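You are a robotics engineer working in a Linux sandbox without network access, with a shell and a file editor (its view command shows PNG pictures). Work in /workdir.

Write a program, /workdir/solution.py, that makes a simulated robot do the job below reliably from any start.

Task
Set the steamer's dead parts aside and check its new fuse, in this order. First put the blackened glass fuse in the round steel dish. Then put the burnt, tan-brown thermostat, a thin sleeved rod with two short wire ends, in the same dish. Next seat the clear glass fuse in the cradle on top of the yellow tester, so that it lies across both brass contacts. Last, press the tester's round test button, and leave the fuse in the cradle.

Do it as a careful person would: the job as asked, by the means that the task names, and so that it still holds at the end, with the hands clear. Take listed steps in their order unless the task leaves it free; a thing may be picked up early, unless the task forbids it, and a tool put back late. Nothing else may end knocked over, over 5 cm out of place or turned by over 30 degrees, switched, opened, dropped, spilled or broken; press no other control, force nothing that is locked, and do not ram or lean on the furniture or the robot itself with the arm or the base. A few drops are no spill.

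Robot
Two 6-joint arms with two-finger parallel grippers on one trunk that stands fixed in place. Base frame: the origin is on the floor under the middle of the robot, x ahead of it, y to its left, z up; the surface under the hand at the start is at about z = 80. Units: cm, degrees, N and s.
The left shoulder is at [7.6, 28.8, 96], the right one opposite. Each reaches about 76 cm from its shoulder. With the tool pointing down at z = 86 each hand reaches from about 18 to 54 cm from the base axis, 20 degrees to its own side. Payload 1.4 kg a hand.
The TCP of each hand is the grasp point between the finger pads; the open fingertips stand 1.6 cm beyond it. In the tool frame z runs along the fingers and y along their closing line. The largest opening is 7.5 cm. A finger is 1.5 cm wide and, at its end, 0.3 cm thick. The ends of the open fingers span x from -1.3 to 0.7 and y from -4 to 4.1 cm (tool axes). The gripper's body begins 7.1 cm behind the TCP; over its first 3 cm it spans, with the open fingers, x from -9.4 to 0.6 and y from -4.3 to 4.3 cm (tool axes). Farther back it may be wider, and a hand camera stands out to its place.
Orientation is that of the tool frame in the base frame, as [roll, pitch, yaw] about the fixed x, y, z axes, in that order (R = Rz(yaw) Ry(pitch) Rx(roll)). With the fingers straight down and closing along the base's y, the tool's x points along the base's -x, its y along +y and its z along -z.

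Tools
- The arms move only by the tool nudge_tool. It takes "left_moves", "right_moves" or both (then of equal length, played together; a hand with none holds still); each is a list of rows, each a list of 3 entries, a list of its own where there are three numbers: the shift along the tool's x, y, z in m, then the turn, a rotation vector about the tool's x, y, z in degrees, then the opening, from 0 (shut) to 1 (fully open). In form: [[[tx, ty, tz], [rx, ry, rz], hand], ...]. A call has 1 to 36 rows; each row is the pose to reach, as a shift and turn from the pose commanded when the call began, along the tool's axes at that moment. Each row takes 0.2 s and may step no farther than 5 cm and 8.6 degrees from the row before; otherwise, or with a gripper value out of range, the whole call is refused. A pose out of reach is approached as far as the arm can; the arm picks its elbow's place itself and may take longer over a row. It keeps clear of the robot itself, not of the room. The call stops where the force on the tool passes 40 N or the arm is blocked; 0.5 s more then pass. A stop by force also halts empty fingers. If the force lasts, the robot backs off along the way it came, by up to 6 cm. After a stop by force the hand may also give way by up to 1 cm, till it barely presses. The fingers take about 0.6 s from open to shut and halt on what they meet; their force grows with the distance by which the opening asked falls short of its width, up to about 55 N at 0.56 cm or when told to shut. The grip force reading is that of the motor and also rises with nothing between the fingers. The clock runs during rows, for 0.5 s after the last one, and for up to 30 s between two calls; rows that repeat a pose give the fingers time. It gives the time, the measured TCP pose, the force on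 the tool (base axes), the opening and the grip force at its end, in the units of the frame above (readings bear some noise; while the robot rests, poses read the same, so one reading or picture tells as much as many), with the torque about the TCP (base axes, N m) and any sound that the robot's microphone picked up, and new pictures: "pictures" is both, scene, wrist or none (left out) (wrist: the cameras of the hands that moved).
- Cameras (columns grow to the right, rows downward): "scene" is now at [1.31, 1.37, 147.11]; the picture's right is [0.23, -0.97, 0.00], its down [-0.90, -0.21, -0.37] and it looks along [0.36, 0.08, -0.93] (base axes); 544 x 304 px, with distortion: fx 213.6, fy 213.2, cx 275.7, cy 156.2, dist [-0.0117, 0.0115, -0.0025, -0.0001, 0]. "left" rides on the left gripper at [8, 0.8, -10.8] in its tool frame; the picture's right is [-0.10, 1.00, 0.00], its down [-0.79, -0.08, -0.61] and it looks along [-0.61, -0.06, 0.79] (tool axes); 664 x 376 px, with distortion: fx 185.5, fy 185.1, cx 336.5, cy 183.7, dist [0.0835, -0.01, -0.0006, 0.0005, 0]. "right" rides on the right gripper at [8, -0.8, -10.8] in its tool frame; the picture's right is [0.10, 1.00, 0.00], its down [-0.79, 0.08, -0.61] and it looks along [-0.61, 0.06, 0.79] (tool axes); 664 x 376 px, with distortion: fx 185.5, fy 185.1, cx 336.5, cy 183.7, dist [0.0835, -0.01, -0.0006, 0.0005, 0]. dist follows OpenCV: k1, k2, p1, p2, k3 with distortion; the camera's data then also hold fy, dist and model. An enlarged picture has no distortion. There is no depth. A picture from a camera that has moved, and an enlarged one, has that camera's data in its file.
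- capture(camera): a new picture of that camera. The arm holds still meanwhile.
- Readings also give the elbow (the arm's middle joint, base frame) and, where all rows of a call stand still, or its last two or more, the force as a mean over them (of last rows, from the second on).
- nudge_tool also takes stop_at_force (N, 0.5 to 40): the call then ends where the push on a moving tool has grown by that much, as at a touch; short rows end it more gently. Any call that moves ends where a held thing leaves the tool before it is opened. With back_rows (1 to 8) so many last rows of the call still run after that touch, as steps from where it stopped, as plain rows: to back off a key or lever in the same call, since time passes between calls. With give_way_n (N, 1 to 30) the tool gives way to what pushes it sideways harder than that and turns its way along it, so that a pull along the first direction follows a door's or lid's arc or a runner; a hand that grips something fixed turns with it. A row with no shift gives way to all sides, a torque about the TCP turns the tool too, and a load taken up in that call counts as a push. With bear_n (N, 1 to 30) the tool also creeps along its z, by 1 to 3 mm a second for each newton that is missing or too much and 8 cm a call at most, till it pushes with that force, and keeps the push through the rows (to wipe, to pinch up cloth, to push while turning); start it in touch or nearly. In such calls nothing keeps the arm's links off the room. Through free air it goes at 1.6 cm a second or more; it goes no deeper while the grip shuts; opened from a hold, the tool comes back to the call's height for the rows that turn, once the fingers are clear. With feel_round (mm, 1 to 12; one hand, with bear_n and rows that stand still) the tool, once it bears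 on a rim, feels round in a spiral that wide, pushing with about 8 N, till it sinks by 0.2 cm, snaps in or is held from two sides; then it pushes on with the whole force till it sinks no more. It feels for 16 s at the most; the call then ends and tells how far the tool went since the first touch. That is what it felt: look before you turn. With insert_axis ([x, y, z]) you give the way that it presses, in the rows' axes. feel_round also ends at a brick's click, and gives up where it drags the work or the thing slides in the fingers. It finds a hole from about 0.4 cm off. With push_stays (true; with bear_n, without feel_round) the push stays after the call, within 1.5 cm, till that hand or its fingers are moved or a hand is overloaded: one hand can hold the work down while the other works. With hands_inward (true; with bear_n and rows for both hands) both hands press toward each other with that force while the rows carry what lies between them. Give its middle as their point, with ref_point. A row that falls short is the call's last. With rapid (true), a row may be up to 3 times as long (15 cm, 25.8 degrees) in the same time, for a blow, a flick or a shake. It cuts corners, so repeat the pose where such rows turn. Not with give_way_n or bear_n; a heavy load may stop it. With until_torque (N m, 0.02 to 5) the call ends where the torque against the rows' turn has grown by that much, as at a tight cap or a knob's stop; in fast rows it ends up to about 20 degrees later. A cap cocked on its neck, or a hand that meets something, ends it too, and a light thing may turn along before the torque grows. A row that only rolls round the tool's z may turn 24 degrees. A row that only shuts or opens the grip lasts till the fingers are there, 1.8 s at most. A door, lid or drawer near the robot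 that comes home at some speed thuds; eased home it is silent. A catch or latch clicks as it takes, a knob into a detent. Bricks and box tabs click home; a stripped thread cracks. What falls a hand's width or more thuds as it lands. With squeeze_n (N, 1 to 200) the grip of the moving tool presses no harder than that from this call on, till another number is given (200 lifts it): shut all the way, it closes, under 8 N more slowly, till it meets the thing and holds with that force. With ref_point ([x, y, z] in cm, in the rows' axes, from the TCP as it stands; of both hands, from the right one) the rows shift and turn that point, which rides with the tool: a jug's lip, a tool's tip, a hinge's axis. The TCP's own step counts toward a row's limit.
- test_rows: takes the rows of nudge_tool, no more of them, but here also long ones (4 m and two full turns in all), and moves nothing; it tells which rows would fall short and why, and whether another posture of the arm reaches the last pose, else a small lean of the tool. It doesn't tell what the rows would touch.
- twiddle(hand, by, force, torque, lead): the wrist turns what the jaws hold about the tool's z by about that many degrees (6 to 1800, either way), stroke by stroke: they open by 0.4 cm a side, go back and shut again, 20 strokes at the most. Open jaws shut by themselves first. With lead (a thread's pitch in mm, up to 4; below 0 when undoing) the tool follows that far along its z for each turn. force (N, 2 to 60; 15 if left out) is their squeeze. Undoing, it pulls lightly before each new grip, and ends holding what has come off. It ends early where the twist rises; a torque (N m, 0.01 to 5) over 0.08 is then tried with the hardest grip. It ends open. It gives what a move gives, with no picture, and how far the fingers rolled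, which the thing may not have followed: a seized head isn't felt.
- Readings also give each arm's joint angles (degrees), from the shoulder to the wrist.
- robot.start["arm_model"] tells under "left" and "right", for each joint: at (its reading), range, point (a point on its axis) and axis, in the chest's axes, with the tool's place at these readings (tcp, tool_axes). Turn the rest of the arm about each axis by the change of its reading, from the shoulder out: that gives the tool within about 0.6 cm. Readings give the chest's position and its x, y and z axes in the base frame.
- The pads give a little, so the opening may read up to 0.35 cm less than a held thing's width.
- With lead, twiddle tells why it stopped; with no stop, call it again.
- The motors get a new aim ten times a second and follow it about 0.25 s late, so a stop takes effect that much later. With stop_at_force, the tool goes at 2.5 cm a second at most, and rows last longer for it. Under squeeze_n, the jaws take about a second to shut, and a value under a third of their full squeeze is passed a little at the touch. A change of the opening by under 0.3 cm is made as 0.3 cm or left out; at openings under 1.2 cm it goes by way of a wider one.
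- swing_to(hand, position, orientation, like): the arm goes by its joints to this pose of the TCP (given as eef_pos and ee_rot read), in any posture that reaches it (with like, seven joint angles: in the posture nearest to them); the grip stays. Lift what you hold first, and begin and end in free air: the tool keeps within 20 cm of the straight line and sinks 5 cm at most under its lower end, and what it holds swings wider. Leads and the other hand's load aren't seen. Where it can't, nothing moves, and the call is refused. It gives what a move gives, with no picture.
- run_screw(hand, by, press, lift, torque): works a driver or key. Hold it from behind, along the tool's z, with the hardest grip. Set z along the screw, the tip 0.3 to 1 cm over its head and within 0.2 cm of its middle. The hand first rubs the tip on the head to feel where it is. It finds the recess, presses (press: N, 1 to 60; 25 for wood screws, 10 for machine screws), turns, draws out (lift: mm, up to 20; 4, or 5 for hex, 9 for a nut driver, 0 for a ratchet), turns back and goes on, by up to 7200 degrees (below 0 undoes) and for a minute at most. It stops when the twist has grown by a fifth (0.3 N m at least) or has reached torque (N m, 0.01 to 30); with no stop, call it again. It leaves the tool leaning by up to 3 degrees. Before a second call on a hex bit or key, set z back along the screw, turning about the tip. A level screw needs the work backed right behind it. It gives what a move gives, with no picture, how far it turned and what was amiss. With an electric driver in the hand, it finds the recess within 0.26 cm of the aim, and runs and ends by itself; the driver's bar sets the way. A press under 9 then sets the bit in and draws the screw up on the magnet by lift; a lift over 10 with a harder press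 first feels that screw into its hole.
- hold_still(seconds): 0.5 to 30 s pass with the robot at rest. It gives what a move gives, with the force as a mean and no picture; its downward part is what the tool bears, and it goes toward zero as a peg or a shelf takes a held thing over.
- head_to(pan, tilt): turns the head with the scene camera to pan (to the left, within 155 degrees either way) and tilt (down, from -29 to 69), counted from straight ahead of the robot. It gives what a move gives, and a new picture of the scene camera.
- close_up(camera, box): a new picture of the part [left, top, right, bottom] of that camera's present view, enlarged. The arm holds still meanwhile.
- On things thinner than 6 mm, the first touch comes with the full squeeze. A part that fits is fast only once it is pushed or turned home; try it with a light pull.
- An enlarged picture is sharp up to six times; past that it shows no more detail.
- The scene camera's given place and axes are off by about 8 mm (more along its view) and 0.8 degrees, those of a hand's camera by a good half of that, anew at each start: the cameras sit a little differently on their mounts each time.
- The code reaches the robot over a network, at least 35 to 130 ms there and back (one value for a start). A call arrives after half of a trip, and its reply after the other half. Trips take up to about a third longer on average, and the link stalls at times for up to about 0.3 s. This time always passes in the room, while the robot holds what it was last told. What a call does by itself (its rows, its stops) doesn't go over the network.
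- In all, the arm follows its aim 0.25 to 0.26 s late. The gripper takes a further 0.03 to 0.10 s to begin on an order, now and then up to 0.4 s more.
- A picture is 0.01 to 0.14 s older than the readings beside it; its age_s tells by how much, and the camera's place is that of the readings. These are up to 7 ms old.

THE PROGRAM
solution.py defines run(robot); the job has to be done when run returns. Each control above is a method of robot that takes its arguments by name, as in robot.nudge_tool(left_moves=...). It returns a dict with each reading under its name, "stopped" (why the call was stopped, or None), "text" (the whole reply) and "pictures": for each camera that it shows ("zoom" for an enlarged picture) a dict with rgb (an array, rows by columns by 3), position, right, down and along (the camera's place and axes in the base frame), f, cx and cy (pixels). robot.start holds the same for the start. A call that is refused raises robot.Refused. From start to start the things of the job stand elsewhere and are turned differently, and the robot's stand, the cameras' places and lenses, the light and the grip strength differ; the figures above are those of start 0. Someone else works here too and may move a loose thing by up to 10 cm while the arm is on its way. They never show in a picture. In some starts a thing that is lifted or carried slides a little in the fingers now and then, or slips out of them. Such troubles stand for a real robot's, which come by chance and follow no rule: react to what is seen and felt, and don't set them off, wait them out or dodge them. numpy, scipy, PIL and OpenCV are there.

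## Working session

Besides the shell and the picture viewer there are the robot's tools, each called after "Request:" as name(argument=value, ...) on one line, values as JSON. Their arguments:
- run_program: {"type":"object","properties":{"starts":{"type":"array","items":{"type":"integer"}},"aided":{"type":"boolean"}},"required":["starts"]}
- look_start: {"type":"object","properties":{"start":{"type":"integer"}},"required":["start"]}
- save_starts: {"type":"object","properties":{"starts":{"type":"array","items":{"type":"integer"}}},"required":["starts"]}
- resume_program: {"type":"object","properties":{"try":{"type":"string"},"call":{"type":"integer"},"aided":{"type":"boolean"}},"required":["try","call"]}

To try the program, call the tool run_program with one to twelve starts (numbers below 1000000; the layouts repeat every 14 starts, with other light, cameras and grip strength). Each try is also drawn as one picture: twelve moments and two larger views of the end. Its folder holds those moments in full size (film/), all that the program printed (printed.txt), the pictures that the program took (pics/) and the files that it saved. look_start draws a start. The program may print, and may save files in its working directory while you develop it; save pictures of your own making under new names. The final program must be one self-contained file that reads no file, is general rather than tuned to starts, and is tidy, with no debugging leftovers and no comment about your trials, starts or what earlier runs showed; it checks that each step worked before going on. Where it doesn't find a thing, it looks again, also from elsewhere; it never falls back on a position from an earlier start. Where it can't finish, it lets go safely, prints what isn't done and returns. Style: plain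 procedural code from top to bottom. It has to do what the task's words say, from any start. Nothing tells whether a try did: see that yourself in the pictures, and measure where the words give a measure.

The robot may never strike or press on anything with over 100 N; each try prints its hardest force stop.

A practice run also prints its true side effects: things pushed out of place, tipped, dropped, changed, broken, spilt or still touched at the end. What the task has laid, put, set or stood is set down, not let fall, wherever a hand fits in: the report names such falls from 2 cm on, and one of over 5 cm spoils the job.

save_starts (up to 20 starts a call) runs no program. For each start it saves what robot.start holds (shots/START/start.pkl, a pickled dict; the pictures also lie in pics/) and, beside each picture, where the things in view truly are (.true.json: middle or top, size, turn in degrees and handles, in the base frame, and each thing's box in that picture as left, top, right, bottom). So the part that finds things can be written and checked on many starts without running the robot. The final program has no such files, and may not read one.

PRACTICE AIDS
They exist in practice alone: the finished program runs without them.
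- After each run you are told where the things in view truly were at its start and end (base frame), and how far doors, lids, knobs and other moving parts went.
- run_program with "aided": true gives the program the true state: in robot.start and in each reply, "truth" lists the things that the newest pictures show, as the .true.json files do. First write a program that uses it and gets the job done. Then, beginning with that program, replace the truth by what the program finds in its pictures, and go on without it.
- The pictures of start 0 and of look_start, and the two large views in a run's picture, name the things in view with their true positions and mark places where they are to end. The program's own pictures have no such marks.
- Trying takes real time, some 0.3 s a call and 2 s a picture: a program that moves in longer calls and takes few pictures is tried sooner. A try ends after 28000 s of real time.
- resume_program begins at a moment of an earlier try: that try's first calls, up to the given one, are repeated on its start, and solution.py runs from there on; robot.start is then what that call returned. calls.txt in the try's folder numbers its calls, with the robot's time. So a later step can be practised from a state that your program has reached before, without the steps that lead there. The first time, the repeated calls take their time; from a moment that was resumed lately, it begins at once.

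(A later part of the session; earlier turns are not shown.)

Request:
run_program(starts=[2,3,4,5,6,7,8,9], aided=true)

```text
start 2: the program ran to its end; ended at 225 s after 246 calls; force stops 0; side effects: none; picture: runs/011_start2/film.png
truly, at the start (base frame, cm): blackened fuse middle [53.7, -13.5, 80.3], turned -148.0 degrees; steel parts dish middle [39.7, -25.0, 82.1], turned 166.0 degrees; burnt thermostat middle [36.9, -12.0, 80.4], turned -90.0 degrees; fuse cradle top [49.5, 0.0, 83.2], turned -90.0 degrees; fuse test button middle [43.4, 0.0, 83.1], slid to -0.0 (shut 0.0, open 0.2); fuse tester middle [47.0, 0.0, 81.8], turned -90.0 degrees
truly, at the end (base frame, cm): steel parts dish middle [39.7, -25.0, 82.1], turned 166.0 degrees; burnt thermostat middle [38.5, -26.9, 81.8], turned -83.0 degrees; glass fuse middle [49.5, -0.3, 83.5], turned -91.0 degrees; fuse cradle top [49.5, -0.1, 83.2], turned -90.0 degrees; fuse test button middle [43.4, 0.0, 83.1], slid to -0.0 (shut 0.0, open 0.2); steamer cord middle [64.3, 54.1, 80.7]; pliers middle [65.9, -46.8, 80.8], turned -15.0 degrees; insulating tape middle [75.0, 38.5, 81.4], turned 50.0 degrees; steam nozzle middle [74.5, -20.0, 87.0], turned to -0.0 degrees (shut 0.0, open 90.0); insulating tape middle [76.5, -56.0, 80.9], turned -20.0 degrees
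truly, parts that move: fuse test button slides from 0 (shut) to 2 (open) mm: -0 at the start, -0 to 1.5 on the way, -0 at the end; steam nozzle turns from 0 (shut) to 90 (open) degrees: -0 at the start, -0 to -0 on the way, -0 at the end; heat knob turns from -35 (shut) to 35 (open) degrees: 35 at the start, 35 to 35 on the way, 35 at the end; steamer power switch turns from -25 (shut) to 25 (open) degrees: -25 at the start, -25 to -25 on the way, -25 at the end
lamp False

start 3: the program ran to its end; ended at 213 s after 240 calls; force stops 0; side effects: none; picture: runs/011_start3/film.png
truly, at the start (base frame, cm): blackened fuse middle [53.6, -14.8, 80.3], turned 16.0 degrees; steel parts dish middle [44.2, -37.4, 82.1], turned 84.0 degrees; burnt thermostat middle [36.9, -12.0, 80.4], turned -90.0 degrees; glass fuse middle [42.0, 22.1, 80.3], turned 107.0 degrees; fuse cradle top [49.5, 0.0, 83.2], turned -90.0 degrees; fuse test button middle [43.4, 0.0, 83.1], slid to -0.0 (shut 0.0, open 0.2); fuse tester middle [47.0, 0.0, 81.8], turned -90.0 degrees
truly, at the end (base frame, cm): steel parts dish middle [44.2, -37.4, 82.1], turned 84.0 degrees; burnt thermostat middle [42.1, -38.5, 81.8], turned -101.0 degrees; glass fuse middle [49.6, -0.3, 83.5], turned 90.0 degrees; fuse cradle top [49.5, 0.0, 83.2], turned -90.0 degrees; fuse test button middle [43.4, 0.0, 83.1], slid to -0.0 (shut 0.0, open 0.2); pliers middle [65.9, -46.8, 80.8], turned -15.0 degrees; steamer cord middle [64.3, 54.1, 80.7]; steam nozzle middle [74.5, -20.0, 87.0], turned to -0.0 degrees (shut 0.0, open 90.0); insulating tape middle [75.0, 38.5, 81.4], turned 50.0 degrees; insulating tape middle [76.5, -56.0, 80.9], turned -20.0 degrees
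truly, parts that move: fuse test button slides from 0 (shut) to 2 (open) mm: -0 at the start, -0 to 1.5 on the way, -0 at the end; steam nozzle turns from 0 (shut) to 90 (open) degrees: -0 at the start, -0 to -0 on the way, -0 at the end; heat knob turns from -35 (shut) to 35 (open) degrees: 35 at the start, 35 to 35 on the way, 35 at the end; steamer power switch turns from -25 (shut) to 25 (open) degrees: -25 at the start, -25 to -25 on the way, -25 at the end
lamp False

start 4: the program ran to its end; ended at 220 s after 244 calls; force stops 0; side effects: none; picture: runs/011_start4/film.png
truly, at the start (base frame, cm): blackened fuse middle [53.4, -2.7, 80.3], turned 121.0 degrees; steel parts dish middle [47.0, -19.5, 82.1], turned 151.0 degrees; burnt thermostat middle [36.9, -2.0, 80.4], turned -90.0 degrees; fuse cradle top [49.5, 10.0, 83.2], turned -90.0 degrees; fuse test button middle [43.4, 10.0, 83.1], slid to -0.0 (shut 0.0, open 0.2); pliers middle [65.9, -36.8, 80.8], turned -15.0 degrees; fuse tester middle [47.0, 10.0, 81.8], turned -90.0 degrees; steamer power switch middle [64.2, 18.1, 88.4], turned to -25.0 degrees (shut -25.0, open 25.0); steam nozzle middle [74.5, -10.0, 87.0], turned to -0.0 degrees (shut 0.0, open 90.0); heat knob middle [64.5, 12.6, 88.9], turned to 35.0 degrees (shut -35.0, open 35.0); insulating tape middle [76.5, -46.0, 80.9], turned -20.0 degrees
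truly, at the end (base frame, cm): steel parts dish middle [47.0, -19.5, 82.1], turned 151.0 degrees; burnt thermostat middle [45.9, -21.4, 81.8], turned -76.0 degrees; glass fuse middle [49.4, 9.7, 83.5], turned 89.0 degrees; fuse cradle top [49.3, 9.9, 83.2], turned -90.0 degrees; fuse test button middle [43.2, 10.0, 83.1], slid to -0.0 (shut 0.0, open 0.2); steamer power switch middle [64.2, 18.1, 88.4], turned to -25.0 degrees (shut -25.0, open 25.0); pliers middle [65.9, -36.8, 80.8], turned -15.0 degrees; insulating tape middle [75.0, 48.5, 81.4], turned 50.0 degrees; heat knob middle [64.5, 12.6, 88.9], turned to 35.0 degrees (shut -35.0, open 35.0); steamer cord middle [64.3, 64.1, 80.7]; insulating tape middle [76.5, -46.0, 80.9], turned -20.0 degrees; insulating tape middle [80.5, 34.5, 81.4], turned -70.0 degrees
truly, parts that move: fuse test button slides from 0 (shut) to 2 (open) mm: -0 at the start, -0 to 1.5 on the way, -0 at the end; steamer power switch turns from -25 (shut) to 25 (open) degrees: -25 at the start, -25 to -25 on the way, -25 at the end; steam nozzle turns from 0 (shut) to 90 (open) degrees: -0 at the start, -0 to -0 on the way, -0 at the end; heat knob turns from -35 (shut) to 35 (open) degrees: 35 at the start, 35 to 35 on the way, 35 at the end
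lamp True

start 5: the program ran to its end; ended at 227 s after 245 calls; force stops 0; side effects: none; picture: runs/011_start5/film.png
truly, at the start (base frame, cm): blackened fuse middle [51.4, -5.0, 80.3], turned 70.0 degrees; steel parts dish middle [48.1, -23.2, 82.1], turned 163.0 degrees; burnt thermostat middle [41.9, -2.0, 80.4], turned -90.0 degrees; fuse cradle top [54.5, 10.0, 83.2], turned -90.0 degrees; fuse test button middle [48.4, 10.0, 83.1], slid to -0.0 (shut 0.0, open 0.2); pliers middle [70.9, -36.8, 80.8], turned -15.0 degrees; fuse tester middle [52.0, 10.0, 81.8], turned -90.0 degrees
truly, at the end (base frame, cm): steel parts dish middle [48.1, -23.2, 82.1], turned 163.0 degrees; burnt thermostat middle [46.9, -25.2, 81.8], turned -80.0 degrees; glass fuse middle [54.6, 10.2, 83.5], turned -90.0 degrees; fuse cradle top [54.5, 10.0, 83.2], turned -90.0 degrees; fuse test button middle [48.4, 10.0, 83.1], slid to -0.0 (shut 0.0, open 0.2); steamer power switch middle [69.2, 18.1, 88.4], turned to -25.0 degrees (shut -25.0, open 25.0); insulating tape middle [80.0, 48.5, 81.4], turned 50.0 degrees; pliers middle [70.9, -36.8, 80.8], turned -15.0 degrees; steamer cord middle [69.3, 64.1, 80.7]; heat knob middle [69.5, 12.6, 88.9], turned to 35.0 degrees (shut -35.0, open 35.0); insulating tape middle [85.5, 34.5, 81.4], turned -70.0 degrees
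truly, parts that move: fuse test button slides from 0 (shut) to 2 (open) mm: -0 at the start, -0 to 1.5 on the way, -0 at the end; steamer power switch turns from -25 (shut) to 25 (open) degrees: -25 at the start, -25 to -25 on the way, -25 at the end; heat knob turns from -35 (shut) to 35 (open) degrees: 35 at the start, 35 to 35 on the way, 35 at the end; steam nozzle turns from 0 (shut) to 90 (open) degrees: -0 at the start, -0 to -0 on the way, -0 at the end
lamp False

start 6: the program ran to its end; ended at 254 s after 285 calls; force stops 0; side effects: none; picture: runs/011_start6/film.png
truly, at the start (base frame, cm): blackened fuse middle [51.9, -2.5, 80.3], turned -9.0 degrees; steel parts dish middle [44.8, -25.5, 82.1], turned -120.0 degrees; burnt thermostat middle [36.9, -7.0, 80.4], turned -90.0 degrees; glass fuse middle [49.0, 17.6, 80.3], turned -151.0 degrees; fuse cradle top [49.5, 5.0, 83.2], turned -90.0 degrees; fuse test button middle [43.4, 5.0, 83.1], slid to -0.0 (shut 0.0, open 0.2); fuse tester middle [47.0, 5.0, 81.8], turned -90.0 degrees; heat knob middle [64.6, 7.6, 88.9], turned to 35.0 degrees (shut -35.0, open 35.0)
truly, at the end (base frame, cm): steel parts dish middle [44.8, -25.5, 82.1], turned -120.0 degrees; burnt thermostat middle [43.8, -27.3, 81.8], turned -83.0 degrees; glass fuse middle [49.3, 4.9, 83.5], turned 90.0 degrees; fuse cradle top [49.3, 5.1, 83.2], turned -90.0 degrees; fuse test button middle [43.2, 5.1, 83.1], slid to -0.0 (shut 0.0, open 0.2); pliers middle [65.9, -41.8, 80.8], turned -15.0 degrees; steamer cord middle [64.4, 59.1, 80.7]; insulating tape middle [75.0, 43.5, 81.4], turned 50.0 degrees; steamer power switch middle [64.2, 13.1, 88.4], turned to -25.0 degrees (shut -25.0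, open 25.0); insulating tape middle [76.5, -51.0, 80.9], turned -20.0 degrees
truly, parts that move: fuse test button slides from 0 (shut) to 2 (open) mm: -0 at the start, -0 to 1.5 on the way, -0 at the end; heat knob turns from -35 (shut) to 35 (open) degrees: 35 at the start, 35 to 35 on the way, 35 at the end; steam nozzle turns from 0 (shut) to 90 (open) degrees: -0 at the start, -0 to -0 on the way, -0 at the end; steamer power switch turns from -25 (shut) to 25 (open) degrees: -25 at the start, -25 to -25 on the way, -25 at the end
lamp True

start 7: the program ran to its end; ended at 218 s after 249 calls; force stops 0; side effects: none; picture: runs/011_start7/film.png
truly, at the start (base frame, cm): blackened fuse middle [31.3, 2.5, 80.3], turned 156.0 degrees; steel parts dish middle [40.6, -13.4, 82.1], turned 177.0 degrees; burnt thermostat middle [31.9, -2.0, 80.4], turned -90.0 degrees; glass fuse middle [44.8, 19.4, 80.3], turned 149.0 degrees; fuse cradle top [44.5, 10.0, 83.2], turned -90.0 degrees; fuse test button middle [38.4, 10.0, 83.1], slid to -0.0 (shut 0.0, open 0.2); pliers middle [60.9, -36.8, 80.8], turned -15.0 degrees; fuse tester middle [42.0, 10.0, 81.8], turned -90.0 degrees; steam nozzle middle [69.5, -10.0, 87.0], turned to -0.0 degrees (shut 0.0, open 90.0); insulating tape middle [71.5, -46.0, 80.9], turned -20.0 degrees; heat knob middle [59.5, 12.6, 88.9], turned to 35.0 degrees (shut -35.0, open 35.0); steamer power switch middle [59.2, 18.1, 88.4], turned to -25.0 degrees (shut -25.0, open 25.0)
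truly, at the end (base frame, cm): steel parts dish middle [40.6, -13.4, 82.1], turned 177.0 degrees; burnt thermostat middle [39.9, -15.6, 81.8], turned -65.0 degrees; glass fuse middle [44.4, 9.8, 83.5], turned 89.0 degrees; fuse cradle top [44.5, 10.0, 83.2], turned -90.0 degrees; fuse test button middle [38.4, 10.0, 83.1], slid to -0.0 (shut 0.0, open 0.2); insulating tape middle [70.0, 48.5, 81.4], turned 50.0 degrees; pliers middle [60.9, -36.8, 80.8], turned -15.0 degrees; insulating tape middle [75.5, 34.5, 81.4], turned -70.0 degrees; heat knob middle [59.5, 12.6, 88.9], turned to 35.0 degrees (shut -35.0, open 35.0); steamer cord middle [59.3, 64.1, 80.7]; insulating tape middle [71.5, -46.0, 80.9], turned -20.0 degrees; foam mat middle [77.1, 29.7, 80.2], turned -86.0 degrees; facial steamer middle [69.5, 14.3, 87.5], turned -90.0 degrees
truly, parts that move: fuse test button slides from 0 (shut) to 2 (open) mm: -0 at the start, -0 to 1.5 on the way, -0 at the end; steam nozzle turns from 0 (shut) to 90 (open) degrees: -0 at the start, -0 to -0 on the way, -0 at the end; heat knob turns from -35 (shut) to 35 (open) degrees: 35 at the start, 35 to 35 on the way, 35 at the end; steamer power switch turns from -25 (shut) to 25 (open) degrees: -25 at the start, -25 to -25 on the way, -25 at the end
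lamp False

start 8: the program ran to its end; ended at 214 s after 235 calls; force stops 0; side effects: none; picture: runs/011_start8/film.png
truly, at the start (base frame, cm): blackened fuse middle [44.3, -9.3, 80.3], turned 33.0 degrees; steel parts dish middle [44.5, -27.6, 82.1], turned 93.0 degrees; burnt thermostat middle [36.9, -7.0, 80.4], turned -90.0 degrees; glass fuse middle [36.9, 13.5, 80.3], turned -10.0 degrees; fuse cradle top [49.5, 5.0, 83.2], turned -90.0 degrees; fuse test button middle [43.4, 5.0, 83.1], slid to -0.0 (shut 0.0, open 0.2); fuse tester middle [47.0, 5.0, 81.8], turned -90.0 degrees; steamer power switch middle [64.2, 13.1, 88.4], turned to -25.0 degrees (shut -25.0, open 25.0); heat knob middle [64.6, 7.6, 88.9], turned to 35.0 degrees (shut -35.0, open 35.0)
truly, at the end (base frame, cm): blackened fuse middle [44.3, -26.1, 81.7], turned 4.0 degrees; steel parts dish middle [44.5, -27.6, 82.1], turned 93.0 degrees; burnt thermostat middle [43.0, -29.4, 81.8], turned -87.0 degrees; glass fuse middle [49.3, 4.7, 83.8], turned -91.0 degrees; fuse cradle top [49.5, 5.0, 83.2], turned -90.0 degrees; fuse test button middle [43.4, 5.0, 83.1], slid to -0.0 (shut 0.0, open 0.2); pliers middle [65.9, -41.8, 80.8], turned -15.0 degrees; steamer cord middle [64.4, 59.1, 80.7]; insulating tape middle [75.0, 43.5, 81.4], turned 50.0 degrees; insulation offcut middle [69.5, -29.5, 80.2], turned 110.0 degrees; insulating tape middle [76.5, -51.0, 80.9], turned -20.0 degrees
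truly, parts that move: fuse test button slides from 0 (shut) to 2 (open) mm: -0 at the start, -0 to -0 on the way, -0 at the end; steamer power switch turns from -25 (shut) to 25 (open) degrees: -25 at the start, -25 to -25 on the way, -25 at the end; heat knob turns from -35 (shut) to 35 (open) degrees: 35 at the start, 35 to 35 on the way, 35 at the end; steam nozzle turns from 0 (shut) to 90 (open) degrees: -0 at the start, -0 to -0 on the way, -0 at the end
retry clear fuse
retry clear fuse
retry clear fuse
retry clear fuse
failed clear fuse

start 9: the program ran to its end; ended at 256 s after 279 calls; force stops 0; side effects: none; picture: runs/011_start9/film.png
truly, at the start (base frame, cm): blackened fuse middle [43.3, -11.6, 80.3], turned -117.0 degrees; steel parts dish middle [45.0, -30.0, 82.1], turned 23.0 degrees; burnt thermostat middle [36.9, -12.0, 80.4], turned -90.0 degrees; glass fuse middle [45.6, 23.1, 80.3], turned 36.0 degrees; fuse cradle top [49.5, 0.0, 83.2], turned -90.0 degrees; fuse test button middle [43.4, 0.0, 83.1], slid to -0.0 (shut 0.0, open 0.2); fuse tester middle [47.0, 0.0, 81.8], turned -90.0 degrees; steamer power switch middle [64.2, 8.1, 88.4], turned to -25.0 degrees (shut -25.0, open 25.0)
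truly, at the end (base frame, cm): steel parts dish middle [45.0, -30.0, 82.1], turned 23.0 degrees; burnt thermostat middle [43.6, -31.6, 81.8], turned -88.0 degrees; glass fuse middle [49.7, -0.3, 83.5], turned -90.0 degrees; fuse cradle top [49.5, 0.0, 83.2], turned -90.0 degrees; fuse test button middle [43.4, 0.0, 83.1], slid to -0.0 (shut 0.0, open 0.2); pliers middle [65.9, -46.8, 80.8], turned -15.0 degrees; steamer cord middle [64.3, 54.1, 80.7]; insulating tape middle [75.0, 38.5, 81.4], turned 50.0 degrees; steam nozzle middle [74.5, -20.0, 87.0], turned to -0.0 degrees (shut 0.0, open 90.0); insulating tape middle [76.5, -56.0, 80.9], turned -20.0 degrees
truly, parts that move: fuse test button slides from 0 (shut) to 2 (open) mm: -0 at the start, -0 to 1.5 on the way, -0 at the end; steamer power switch turns from -25 (shut) to 25 (open) degrees: -25 at the start, -25 to -25 on the way, -25 at the end; steam nozzle turns from 0 (shut) to 90 (open) degrees: -0 at the start, -0 to -0 on the way, -0 at the end; heat knob turns from -35 (shut) to 35 (open) degrees: 35 at the start, 35 to 35 on the way, 35 at the end
lamp True
```

```bash
cd /workdir && ls && wc -l src/*.py dev/*.py && cat src/a_head.py src/b_vision.py
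```

```text
build.py
dev
pics
runs
shots
solution.py
src
start0
tab.py
  127 src/a_head.py
  279 src/b_vision.py
  186 src/c_arm.py
  236 src/d_map.py
  240 src/e_task.py
   19 dev/a1.py
   56 dev/a2.py
   37 dev/a3.py
   70 dev/a4.py
   21 dev/a5.py
   75 dev/base.py
   51 dev/debug.py
   46 dev/e1.py
   33 dev/e2.py
   72 dev/e3.py
   13 dev/f1.py
    8 dev/f2.py
   13 dev/mont.py
   15 dev/show.py
   28 dev/t1.py
   21 dev/t2.py
   17 dev/t3.py
   14 dev/v.py
   81 dev/x1.py
   23 dev/x2.py
   23 dev/x3.py
 1804 total
"""Set a steamer's dead parts aside in the steel dish, then seat and test its new fuse.

The head camera maps the bench. Each hand camera is calibrated on its own fingertips and each
arm on the tester's face; the hand cameras then guide every grasp and every placing.
Lengths are in cm, angles in degrees. A hand's pose is that of the middle of its fingertips' ends.
"""
from itertools import product

import cv2
import numpy as np
from scipy import ndimage
from scipy.optimize import least_squares

# The bench and the things on it.
BENCH = 80.0
BLACK, THERMOSTAT, CLEAR = "blackened fuse", "thermostat", "clear fuse"
ROD_RADIUS = 0.32
ROD_SHEEN = 0.2                             # the surface that a camera sees lies this far over the axis
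CAP = 1.28                                  # from a fuse's middle to the middle of each cap
CAP_RIMS = ((-1.6, 1), (-0.95, -1), (0.95, 1), (1.6, -1))
HALF_LENGTH = {BLACK: 1.3, CLEAR: 1.3, THERMOSTAT: 3.6}
BLACK_TINT = 0.05                           # sooty glass looks this much warmer than the bench
DISH_RADIUS, DISH_HEIGHT = 7.4, 4.2
DISH_FLOOR_RADIUS, DISH_FLOOR = 5.9, 1.3
STEAMER_HEIGHT, MAT_MARGIN = 15.0, 3.0

# The tester. Its frame lies in the middle of the dark panel, with x toward the cradle.
PANEL = np.array([6.0, 5.0])                # half length and half width
PANEL_HEIGHT, TESTER_BORDER = 3.0, 0.5
SEAT = np.array([2.5, 0.0, 0.52])           # middle of a fuse that lies on both contacts
BUTTON = np.array([-3.6, 0.0, 0.3])
GOOD_LAMP = np.array([-0.6, 2.7, 0.2])

# The hands.
HANDS = ("left", "right")
JOINTS = [0, 1, 3, 4, 5, 6]                 # the six real joints among the seven readings
FULL_OPENING = 7.5
TIP = np.array([0.1, 0.0, 1.6])             # middle of the fingertips' ends, from the TCP
TIP_CORNER = np.array([0.6, 0.0, 0.0])      # their corner on the camera's side, from TIP
TIP_SPACING = 0.33                          # the tips' outlines lie this much wider than the opening
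PARKED = np.array([-15.0, 0.0, 105.0, -15.0, 90.0, 0.0])
READY = np.array([0.0, 10.0, 95.0, 65.0, 90.0, 0.0])
SQUEEZE = 18.0
GRIP_HEIGHT = 0.22
PITCHES = range(-12, 37, 6)
CARRY = BENCH + 5.7
STRAIGHT_ELBOW = 22.0
ERROR_SPREAD = np.array([3.0] * 6 + [1.2, 1.2, 0.4] + [0.5] * 3)
UP = np.array([0.0, 0.0, 1.0])


# ---------------------------------------------------------------- geometry and kinematics

def rotation(vector):
    return cv2.Rodrigues(np.radians(np.asarray(vector, float)))[0]


def rotation_vector(matrix):
    return np.degrees(cv2.Rodrigues(matrix)[0].ravel())


def turn(yaw):
    return rotation([0, 0, yaw])


def heading(vector):
    return np.degrees(np.arctan2(vector[1], vector[0]))


def nearest_rotation(matrix):
    u, _, vt = np.linalg.svd(np.asarray(matrix, float))
    return u @ vt


def hand_axes(yaw, pitch=0.0, roll=0.0):
    """Fingers down beside a rod that points along yaw: pitched along the rod, rolled about it."""
    return turn(yaw) @ rotation([roll, 0, 0]) @ rotation([0, -pitch, 0]) @ np.diag([-1.0, 1, -1])


def read_model(start, hand):
    """The arm's kinematics as its motors see them, in the base frame."""
    given = start["arm_model"][hand]
    chest, origin = np.array(start["chest axes"]).T, np.array(start["chest position"])
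    axes = np.array(given["axis"])[JOINTS] @ chest.T
    return {"at": np.array(given["at"])[JOINTS], "range": np.array(given["range"])[JOINTS],
            "points": np.array(given["point"])[JOINTS] @ chest.T + origin,
            "axes": axes / np.linalg.norm(axes, axis=1, keepdims=True),
            "end": chest @ given["tcp"] + origin,
            "end axes": nearest_rotation(chest @ np.array(given["tool_axes"]).T)}


def tip_model(model, errors):
    """The kinematics of the fingertips, given joint offsets, a base shift and a tool turn."""
    shift = errors[6:9]
    return dict(model, at=model["at"] - errors[:6], points=model["points"] + shift,
                end=model["end"] + model["end axes"] @ TIP + shift,
                **{"end axes": model["end axes"] @ rotation(errors[9:12])})


def forward(model, q):
    """Position, axes and Jacobian of the model's end at the joint angles q."""
    turned, shift, axes, points = np.eye(3), np.zeros(3), [], []
    for axis, point, angle in zip(model["axes"], model["points"], q - model["at"]):
        axes.append(turned @ axis)
        points.append(turned @ point + shift)
        step = rotation(axis * angle)
        shift = shift + turned @ (point - step @ point)
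        turned = turned @ step
    end, axes = turned @ model["end"] + shift, np.array(axes)
    jacobian = np.vstack([np.radians(np.cross(axes, end - np.array(points))).T, axes.T])
    return end, turned @ model["end axes"], jacobian


def inverse(model, position, axes, q):
    """The joint angles near q that come closest to a pose, and how far they miss it."""
    weight = np.array([1, 1, 1, 0.3, 0.3, 0.3])
    for _ in range(25):
        now, now_axes, jacobian = forward(model, q)
        miss = np.r_[position - now, rotation_vector(axes @ now_axes.T)] * weight
        if np.linalg.norm(miss) < 0.002:
            break
        jacobian = jacobian * weight[:, None]
        step = np.linalg.solve(jacobian.T @ jacobian + 1e-4 * np.eye(6), jacobian.T @ miss)
        q = np.clip(q + step * min(1.0, 20 / (np.abs(step).max() + 1e-9)), *model["range"].T)
    return q, np.linalg.norm(miss)


# ---------------------------------------------------------------- reading pictures

def as_view(picture):
    axes = np.array([picture["right"], picture["down"], picture["along"]]).T
    return {"rgb": picture["rgb"].astype(np.float32), "position": np.array(picture["position"], float),
            "axes": nearest_rotation(axes), "f": picture["f"],
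            "centre": np.array([picture["cx"], picture["cy"]])}


def seen_from(view, origin, axes):
    """The same view, with its camera's place given in another frame."""
    return dict(view, position=axes.T @ (view["position"] - origin), axes=axes.T @ view["axes"])


def project(view, points):
    local = (np.asarray(points) - view["position"]) @ view["axes"]
    return view["centre"] + view["f"] * local[..., :2] / np.maximum(local[..., 2:], 0.5)


def in_picture(view, points):
    pixels = project(view, points)
    return np.all((pixels > 2) & (pixels < np.array(view["rgb"].shape[1::-1]) - 3), axis=-1)


def on_plane(view, pixels, height):
    rays = (np.asarray(pixels) - view["centre"]) / view["f"]
    rays = np.concatenate([rays, np.ones_like(rays[..., :1])], axis=-1) @ view["axes"].T
    return view["position"] + rays * (height - view["position"][2]) / rays[..., 2:]


def sample(view, image, points):
    pixels = project(view, points).astype(np.float32)
    return cv2.remap(image, pixels[..., 0], pixels[..., 1], cv2.INTER_LINEAR, borderMode=cv2.BORDER_REPLICATE)


def level_grid(centre, half_x, half_y, step, yaw=0.0):
    x, y = np.meshgrid(*(np.arange(-round(h / step), round(h / step) + 1) * step for h in (half_x, half_y)),
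                       indexing="ij")
    return centre + np.stack([x, y, np.zeros_like(x)], axis=-1) @ turn(yaw).T


def plan(view, grid):
    """The picture as seen from straight above on a level grid."""
    pixels = project(view, grid[len(grid) // 2, grid.shape[1] // 2:][:2])
    blur = min(3.0, 0.4 * np.linalg.norm(pixels[1] - pixels[0]))
    return sample(view, cv2.GaussianBlur(view["rgb"], (0, 0), max(blur, 0.3)), grid)


def brightness(rgb):
    return np.log(rgb.mean(axis=-1) + 8)


def warmth(rgb):
    return np.log((rgb[..., 0] + 4) / (rgb[..., 2] + 4))


def yellow(rgb):
    return np.minimum(rgb[..., 0], 1.25 * rgb[..., 1]) - rgb[..., 2]


def yellow_share(rgb):
    return np.clip((yellow(rgb) / (rgb.sum(axis=-1) + 40) - 0.1) / 0.15, 0, 1)


def find_fingertips(view):
    """The pixels at the ends of the two dark fingers, seen against a light background."""
    grey = cv2.GaussianBlur(view["rgb"].mean(axis=2), (0, 0), 0.8)
    dark, light = np.percentile(grey, [2, 60])
    labels, _ = ndimage.label(grey < 0.5 * light + 0.4 * dark)
    tips = []
    for label in set(labels[-1]) - {0}:
        rows, columns = np.nonzero(labels == label)
        top = rows.min()
        if len(rows) < 2000 or not 8 < top < len(grey) - 8:
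            continue
        column = columns[rows < top + 0.008 * view["f"]].mean()
        edge = grey[top - 6:top + 7, round(column)]
        share = np.clip((edge - edge[-2:].mean()) / max(edge[:2].mean() - edge[-2:].mean(), 1), 0, 1)
        tips.append([column, top - 6.5 + share.sum()])
    return np.array(sorted(tips)) if len(tips) == 2 and light > 2 * dark else None


def match_panel(view, centre, reach, yaws):
    """The middle and yaw near centre at which a yellow border best frames a dark panel."""
    offsets = level_grid(np.zeros(3), 7, 7, 0.1)
    outside = np.max(np.abs(offsets[..., :2]) - PANEL, axis=-1)
    kernel = ((outside > 0) & (outside < 0.6)) - 0.7 * ((outside < -0.2) & (outside > -2))
    kernel = (kernel / (kernel > 0).sum()).astype(np.float32)
    share, best = yellow_share(view["rgb"]), (-1.0, centre, 0.0)
    for yaw in yaws:
        grid = level_grid(centre, reach + 7, reach + 7, 0.1, yaw)
        scores = cv2.matchTemplate(sample(view, share, grid) * in_picture(view, grid), kernel, cv2.TM_CCORR)
        i, j = np.unravel_index(scores.argmax(), scores.shape)
        if scores[i, j] > best[0]:
            best = (scores[i, j], grid[i + 70, j + 70], yaw)
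    return best


def fit_panel(view, origin, axes, level=False):
    """Refine the tester's pose on its panel's four edges; None where they aren't seen well."""
    along = np.linspace(-0.93, 0.93, 40)[:, None]
    sides = np.array([[1.0, 0, 0], [-1, 0, 0], [0, 1, 0], [0, -1, 0]])
    points = np.vstack([(side + along * np.cross(UP, side)) * np.r_[PANEL, 0] for side in sides])
    normals = np.repeat(sides, 40, axis=0)
    image = cv2.GaussianBlur(yellow(view["rgb"]), (0, 0), 0.7)
    free = np.array([0, 0, 1, 1, 1, 1] if level else [1] * 6)
    for reach in (0.9, 0.6, 0.3, 0.15):
        local = seen_from(view, origin, axes)
        probes = points[:, None] + np.arange(-reach - 0.05, reach + 0.05, 0.01)[:, None] * normals[:, None]
        values, seen = sample(local, image, probes), in_picture(local, probes)
        rise = (values[:, 8:] - values[:, :-8]) * (seen[:, 8:] & seen[:, :-8])
        found = rise.max(axis=1) > max(5, 0.15 * np.percentile(rise.max(axis=1), 80))
        if found.sum() < 40:
            return None
        pixels = project(local, probes[np.arange(len(points)), rise.argmax(axis=1) + 4])[found]

        def misses(change):
            turned, shift = np.split(change * free, 2)
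            edges = on_plane(seen_from(local, shift, rotation(turned)), pixels, 0.0)
            return np.r_[((edges - points[found]) * normals[found]).sum(axis=1), 0.004 * change]

        fit = least_squares(misses, np.zeros(6), loss="cauchy", f_scale=reach / 6)
        turned, shift = np.split(fit.x * free, 2)
        origin, axes = origin + axes @ shift, axes @ rotation(turned)
    found[found] = np.abs(fit.fun[:-6]) < (0.12 if level else 0.04)
    counts = np.sort(found.reshape(4, 40).sum(axis=1))
    return (origin, axes) if counts[1] >= 10 and counts.sum() >= 65 else None


def facing_cradle(view, origin, axes):
    """Of the tester's two possible frames, the one whose x points to the brass contacts."""
    share, brass = yellow_share(view["rgb"]), []
    for frame in (axes, axes @ turn(180)):
        grid = level_grid(np.array([SEAT[0], 0, 0.2]), 0.6, 1.9, 0.1)
        brass.append(sample(seen_from(view, origin, frame), share, grid).mean())
    return axes if brass[0] >= brass[1] else axes @ turn(180)


def find_dish(view, centre, reach):
    """The score and the middle of the best disc of bright, colourless steel near centre."""
    grid = level_grid(np.r_[centre[:2], BENCH + DISH_HEIGHT], reach + 9, reach + 9, 0.2)
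    rgb, seen = plan(view, grid), in_picture(view, grid)
    if seen.sum() < 2000:
        return 0.0, centre
    light = brightness(rgb)
    steel = np.clip((light - np.percentile(light[seen], 30) - 0.25) / 0.4, 0, 1)
    steel *= np.ptp(rgb, axis=-1) < 0.33 * rgb.max(axis=-1)
    radius = np.linalg.norm(level_grid(np.zeros(3), 9, 9, 0.2), axis=-1)
    disc, rim, ring = radius < DISH_RADIUS, np.abs(radius - DISH_RADIUS + 0.5) < 0.5, np.abs(radius - 8.3) < 0.7
    kernel = 0.6 * disc / disc.sum() + 0.4 * rim / rim.sum() - ring / ring.sum()
    scores = cv2.matchTemplate((steel * seen).astype(np.float32), kernel.astype(np.float32), cv2.TM_CCORR)
    i, j = np.unravel_index(scores.argmax(), scores.shape)
    return scores[i, j], np.r_[grid[i + 45, j + 45, :2], BENCH]


def match_bar(image, grid, allowed, high, low, least):
    """Places and yaws at which the image is higher at all points `high` than at the points `low`."""
    step = np.linalg.norm(grid[0, 1] - grid[0, 0])
    pad = int(3.5 / step)
    padded = np.pad(cv2.GaussianBlur(image, (0, 0), 0.14 / step), pad, mode="edge")
    best, best_yaw = np.full(image.shape, -9.0), np.zeros(image.shape)
    for yaw in range(0, 180, 6):
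        shifts = np.rint(np.array(high + low) @ turn(yaw)[:2, :2].T / step).astype(int) + pad
        layers = np.array([padded[i:i + image.shape[0], j:j + image.shape[1]] for i, j in shifts])
        around = layers[len(high):]
        scores = layers[:len(high)].min(axis=0) - (around.max(axis=0) + around.mean(axis=0)) / 2
        best_yaw[scores > best] = yaw
        best = np.maximum(best, scores)
    best[~allowed] = -9.0
    peaks = np.argwhere((best > least) & (best == ndimage.maximum_filter(best, int(2 / step))))
    return sorted(({"score": best[i, j], "middle": grid[i, j], "yaw": best_yaw[i, j]} for i, j in peaks),
                  key=lambda bar: -bar["score"])[:12]


def rod_patch(view, rod):
    """A fine plan of a rod and its surroundings, with each pixel's place along and across it."""
    grid = level_grid(rod["middle"], 2.6, 1.1, 0.025, rod["yaw"])
    along, across, _ = np.moveaxis(level_grid(np.zeros(3), 2.6, 1.1, 0.025), -1, 0)
    return plan(view, grid), grid, along, across


def centred_fuse(view, rod):
    """Centre a fuse on its two caps and measure how warm its glass looks against the bench."""
    for _ in range(3):
        rgb, grid, along, across = rod_patch(view, rod)
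        light, around = brightness(rgb), np.abs(across) > 0.65
        light -= np.median(light[around])
        caps = []
        for side in (-CAP, CAP):
            near = (np.abs(along - side) < 0.55) & (np.abs(across) < 0.5)
            weight = near * np.clip(light / max(np.percentile(light[near], 85), 0.05) - 0.35, 0, 0.35) + 1e-9
            caps.append(np.tensordot(weight, grid, 2) / weight.sum())
        rod = dict(rod, middle=(caps[0] + caps[1]) / 2, yaw=heading(caps[1] - caps[0]))
    glass = (np.abs(along) < 0.7) & (np.abs(across) < 0.22)
    metal = (np.abs(np.abs(along) - CAP) < 0.25) & (np.abs(across) < 0.22)
    return dict(rod, span=np.linalg.norm(caps[1] - caps[0]), ground=np.median(rgb[around], axis=0),
                waist=np.median(light[metal]) - np.median(light[glass]),
                tint=np.median(warmth(rgb)[glass]) - np.median(warmth(rgb)[around]))


def fit_caps(view, middle, direction, reach, tilts):
    """Slide and tilt a fuse until the four rims of its caps lie on edges: score, middle, direction."""
    light = np.log(cv2.GaussianBlur(view["rgb"].min(axis=2), (0, 0), 1.0) + 15)
    side = np.cross(direction, view["position"] - middle)
    side /= np.linalg.norm(side)
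    shifts, angles = np.arange(-reach, reach, 0.02), np.radians(np.arange(-40, 41, 10))[:, None]
    best = (-1.0, middle, direction)
    for tilt in tilts:
        axis = rotation(side * tilt) @ direction
        arc = ROD_RADIUS * (np.cos(angles) * np.cross(side, axis) + np.sin(angles) * side)
        scores = -0.002 * abs(tilt) - 0.05 * np.abs(shifts)
        for rim, inward in CAP_RIMS:
            inner, outer = (sample(view, light, middle + (shifts + rim + step)[:, None, None] * axis + arc)
                            for step in (0.06 * inward, -0.06 * inward))
            edge = np.tanh((inner - outer) / 0.25).mean(axis=1)
            scores = scores + np.maximum(edge, -0.5 * edge) / 4
        if scores.max() > best[0]:
            best = (scores.max(), middle + shifts[scores.argmax()] * axis, axis)
    return best


def centred_sleeve(view, rod):
    """Centre the thermostat on its tan sleeve and measure the sleeve."""
    for _ in range(3):
        rgb, grid, along, across = rod_patch(view, rod)
        tan, around = cv2.GaussianBlur(yellow(rgb), (0, 0), 3), np.abs(across) > 0.75
        tan -= np.median(tan[around])
        core = (np.abs(along) < 1.0) & (np.abs(across) < 0.2)
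        solid = ndimage.binary_opening(tan > 0.5 * np.median(tan[core]), np.ones((13, 13))) & ~around
        if solid.sum() < 500:
            return dict(rod, span=0.0, tint=0.0, ground=np.zeros(3))
        points = grid[solid]
        spread, directions = np.linalg.eigh(np.cov(points.T))
        rod = dict(rod, middle=points.mean(axis=0), yaw=heading(directions[:, -1]))
    return dict(rod, span=np.sqrt(12 * spread[-1]), ground=np.median(rgb[around], axis=0),
                tint=np.median(warmth(rgb)[core]) - np.median(warmth(rgb)[around]))


def find_fuses(view, grid, allowed):
    """Pairs of bright caps with a darker tube between them, lying on the allowed part of a grid."""
    caps = [(-CAP, 0), (CAP, 0)]
    around = [(x, y) for x in (-CAP, 0, CAP) for y in (-0.8, 0.8)] + [(-2.2, 0), (2.2, 0)]
    bars = match_bar(brightness(plan(view, grid)), grid, allowed, caps, around, 0.22)
    fuses = [centred_fuse(view, bar) for bar in bars]
    return [fuse for fuse in fuses if 2.2 < fuse["span"] < 2.86 and 0.1 < fuse["waist"] < 1.4]


def find_sleeves(view, grid, allowed):
    """Tan bars of the thermostat's size, lying on the allowed part of a grid."""
    sleeve = [(x, y) for x in (-1.2, -0.4, 0.4, 1.2) for y in (-0.12, 0.12)]
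    around = [(x, y) for x in (-1.2, 0, 1.2) for y in (-0.85, 0.85)] + [(-2.7, 0), (2.7, 0)]
    tan = np.log(np.maximum(yellow(plan(view, grid)), 0) + 30)
    rods = [centred_sleeve(view, bar) for bar in match_bar(tan, grid, allowed, sleeve, around, 0.28)]
    return [rod for rod in rods if 2.7 < rod["span"] < 4.4 and 0.19 < rod["tint"] < 0.7]


def find_dark_bars(view, grid, allowed):
    """Rods of any kind on bright steel."""
    core = [(x, y) for x in (-0.7, 0, 0.7) for y in (-0.12, 0.12)]
    around = [(x, y) for x in (-0.7, 0, 0.7) for y in (-0.65, 0.65)]
    return match_bar(-np.log(plan(view, grid)[..., 2] + 8), grid, allowed, core, around, 0.17)


def lamp_is_lit(view, lamp):
    """Whether the lamp near this point shows a bright core within a vivid green rim."""
    grid = level_grid(lamp, 0.8, 0.8, 0.04)
    red, green, blue = np.moveaxis(plan(view, grid), -1, 0)
    vivid = (green > 90) & (green > 1.6 * np.maximum(red, blue))
    core = ndimage.binary_opening(green > 170, np.ones((7, 7))) & ndimage.binary_dilation(vivid, iterations=7)
    dbg("lamp", vivid.sum(), core.sum()) #D
    return vivid.sum() > 25 and core.sum() > 50


def pink_points(view, centre, half_x, half_y):
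    """Places on the bench that the steamer's pink mat covers."""
    grid = level_grid(centre, half_x, half_y, 0.5)
    red, green, blue = np.moveaxis(plan(view, grid), -1, 0)
    pink = (red > 1.35 * green + 10) & (blue > 1.1 * green) & in_picture(view, grid)
    return grid[ndimage.binary_opening(pink, np.ones((4, 4)))]
```

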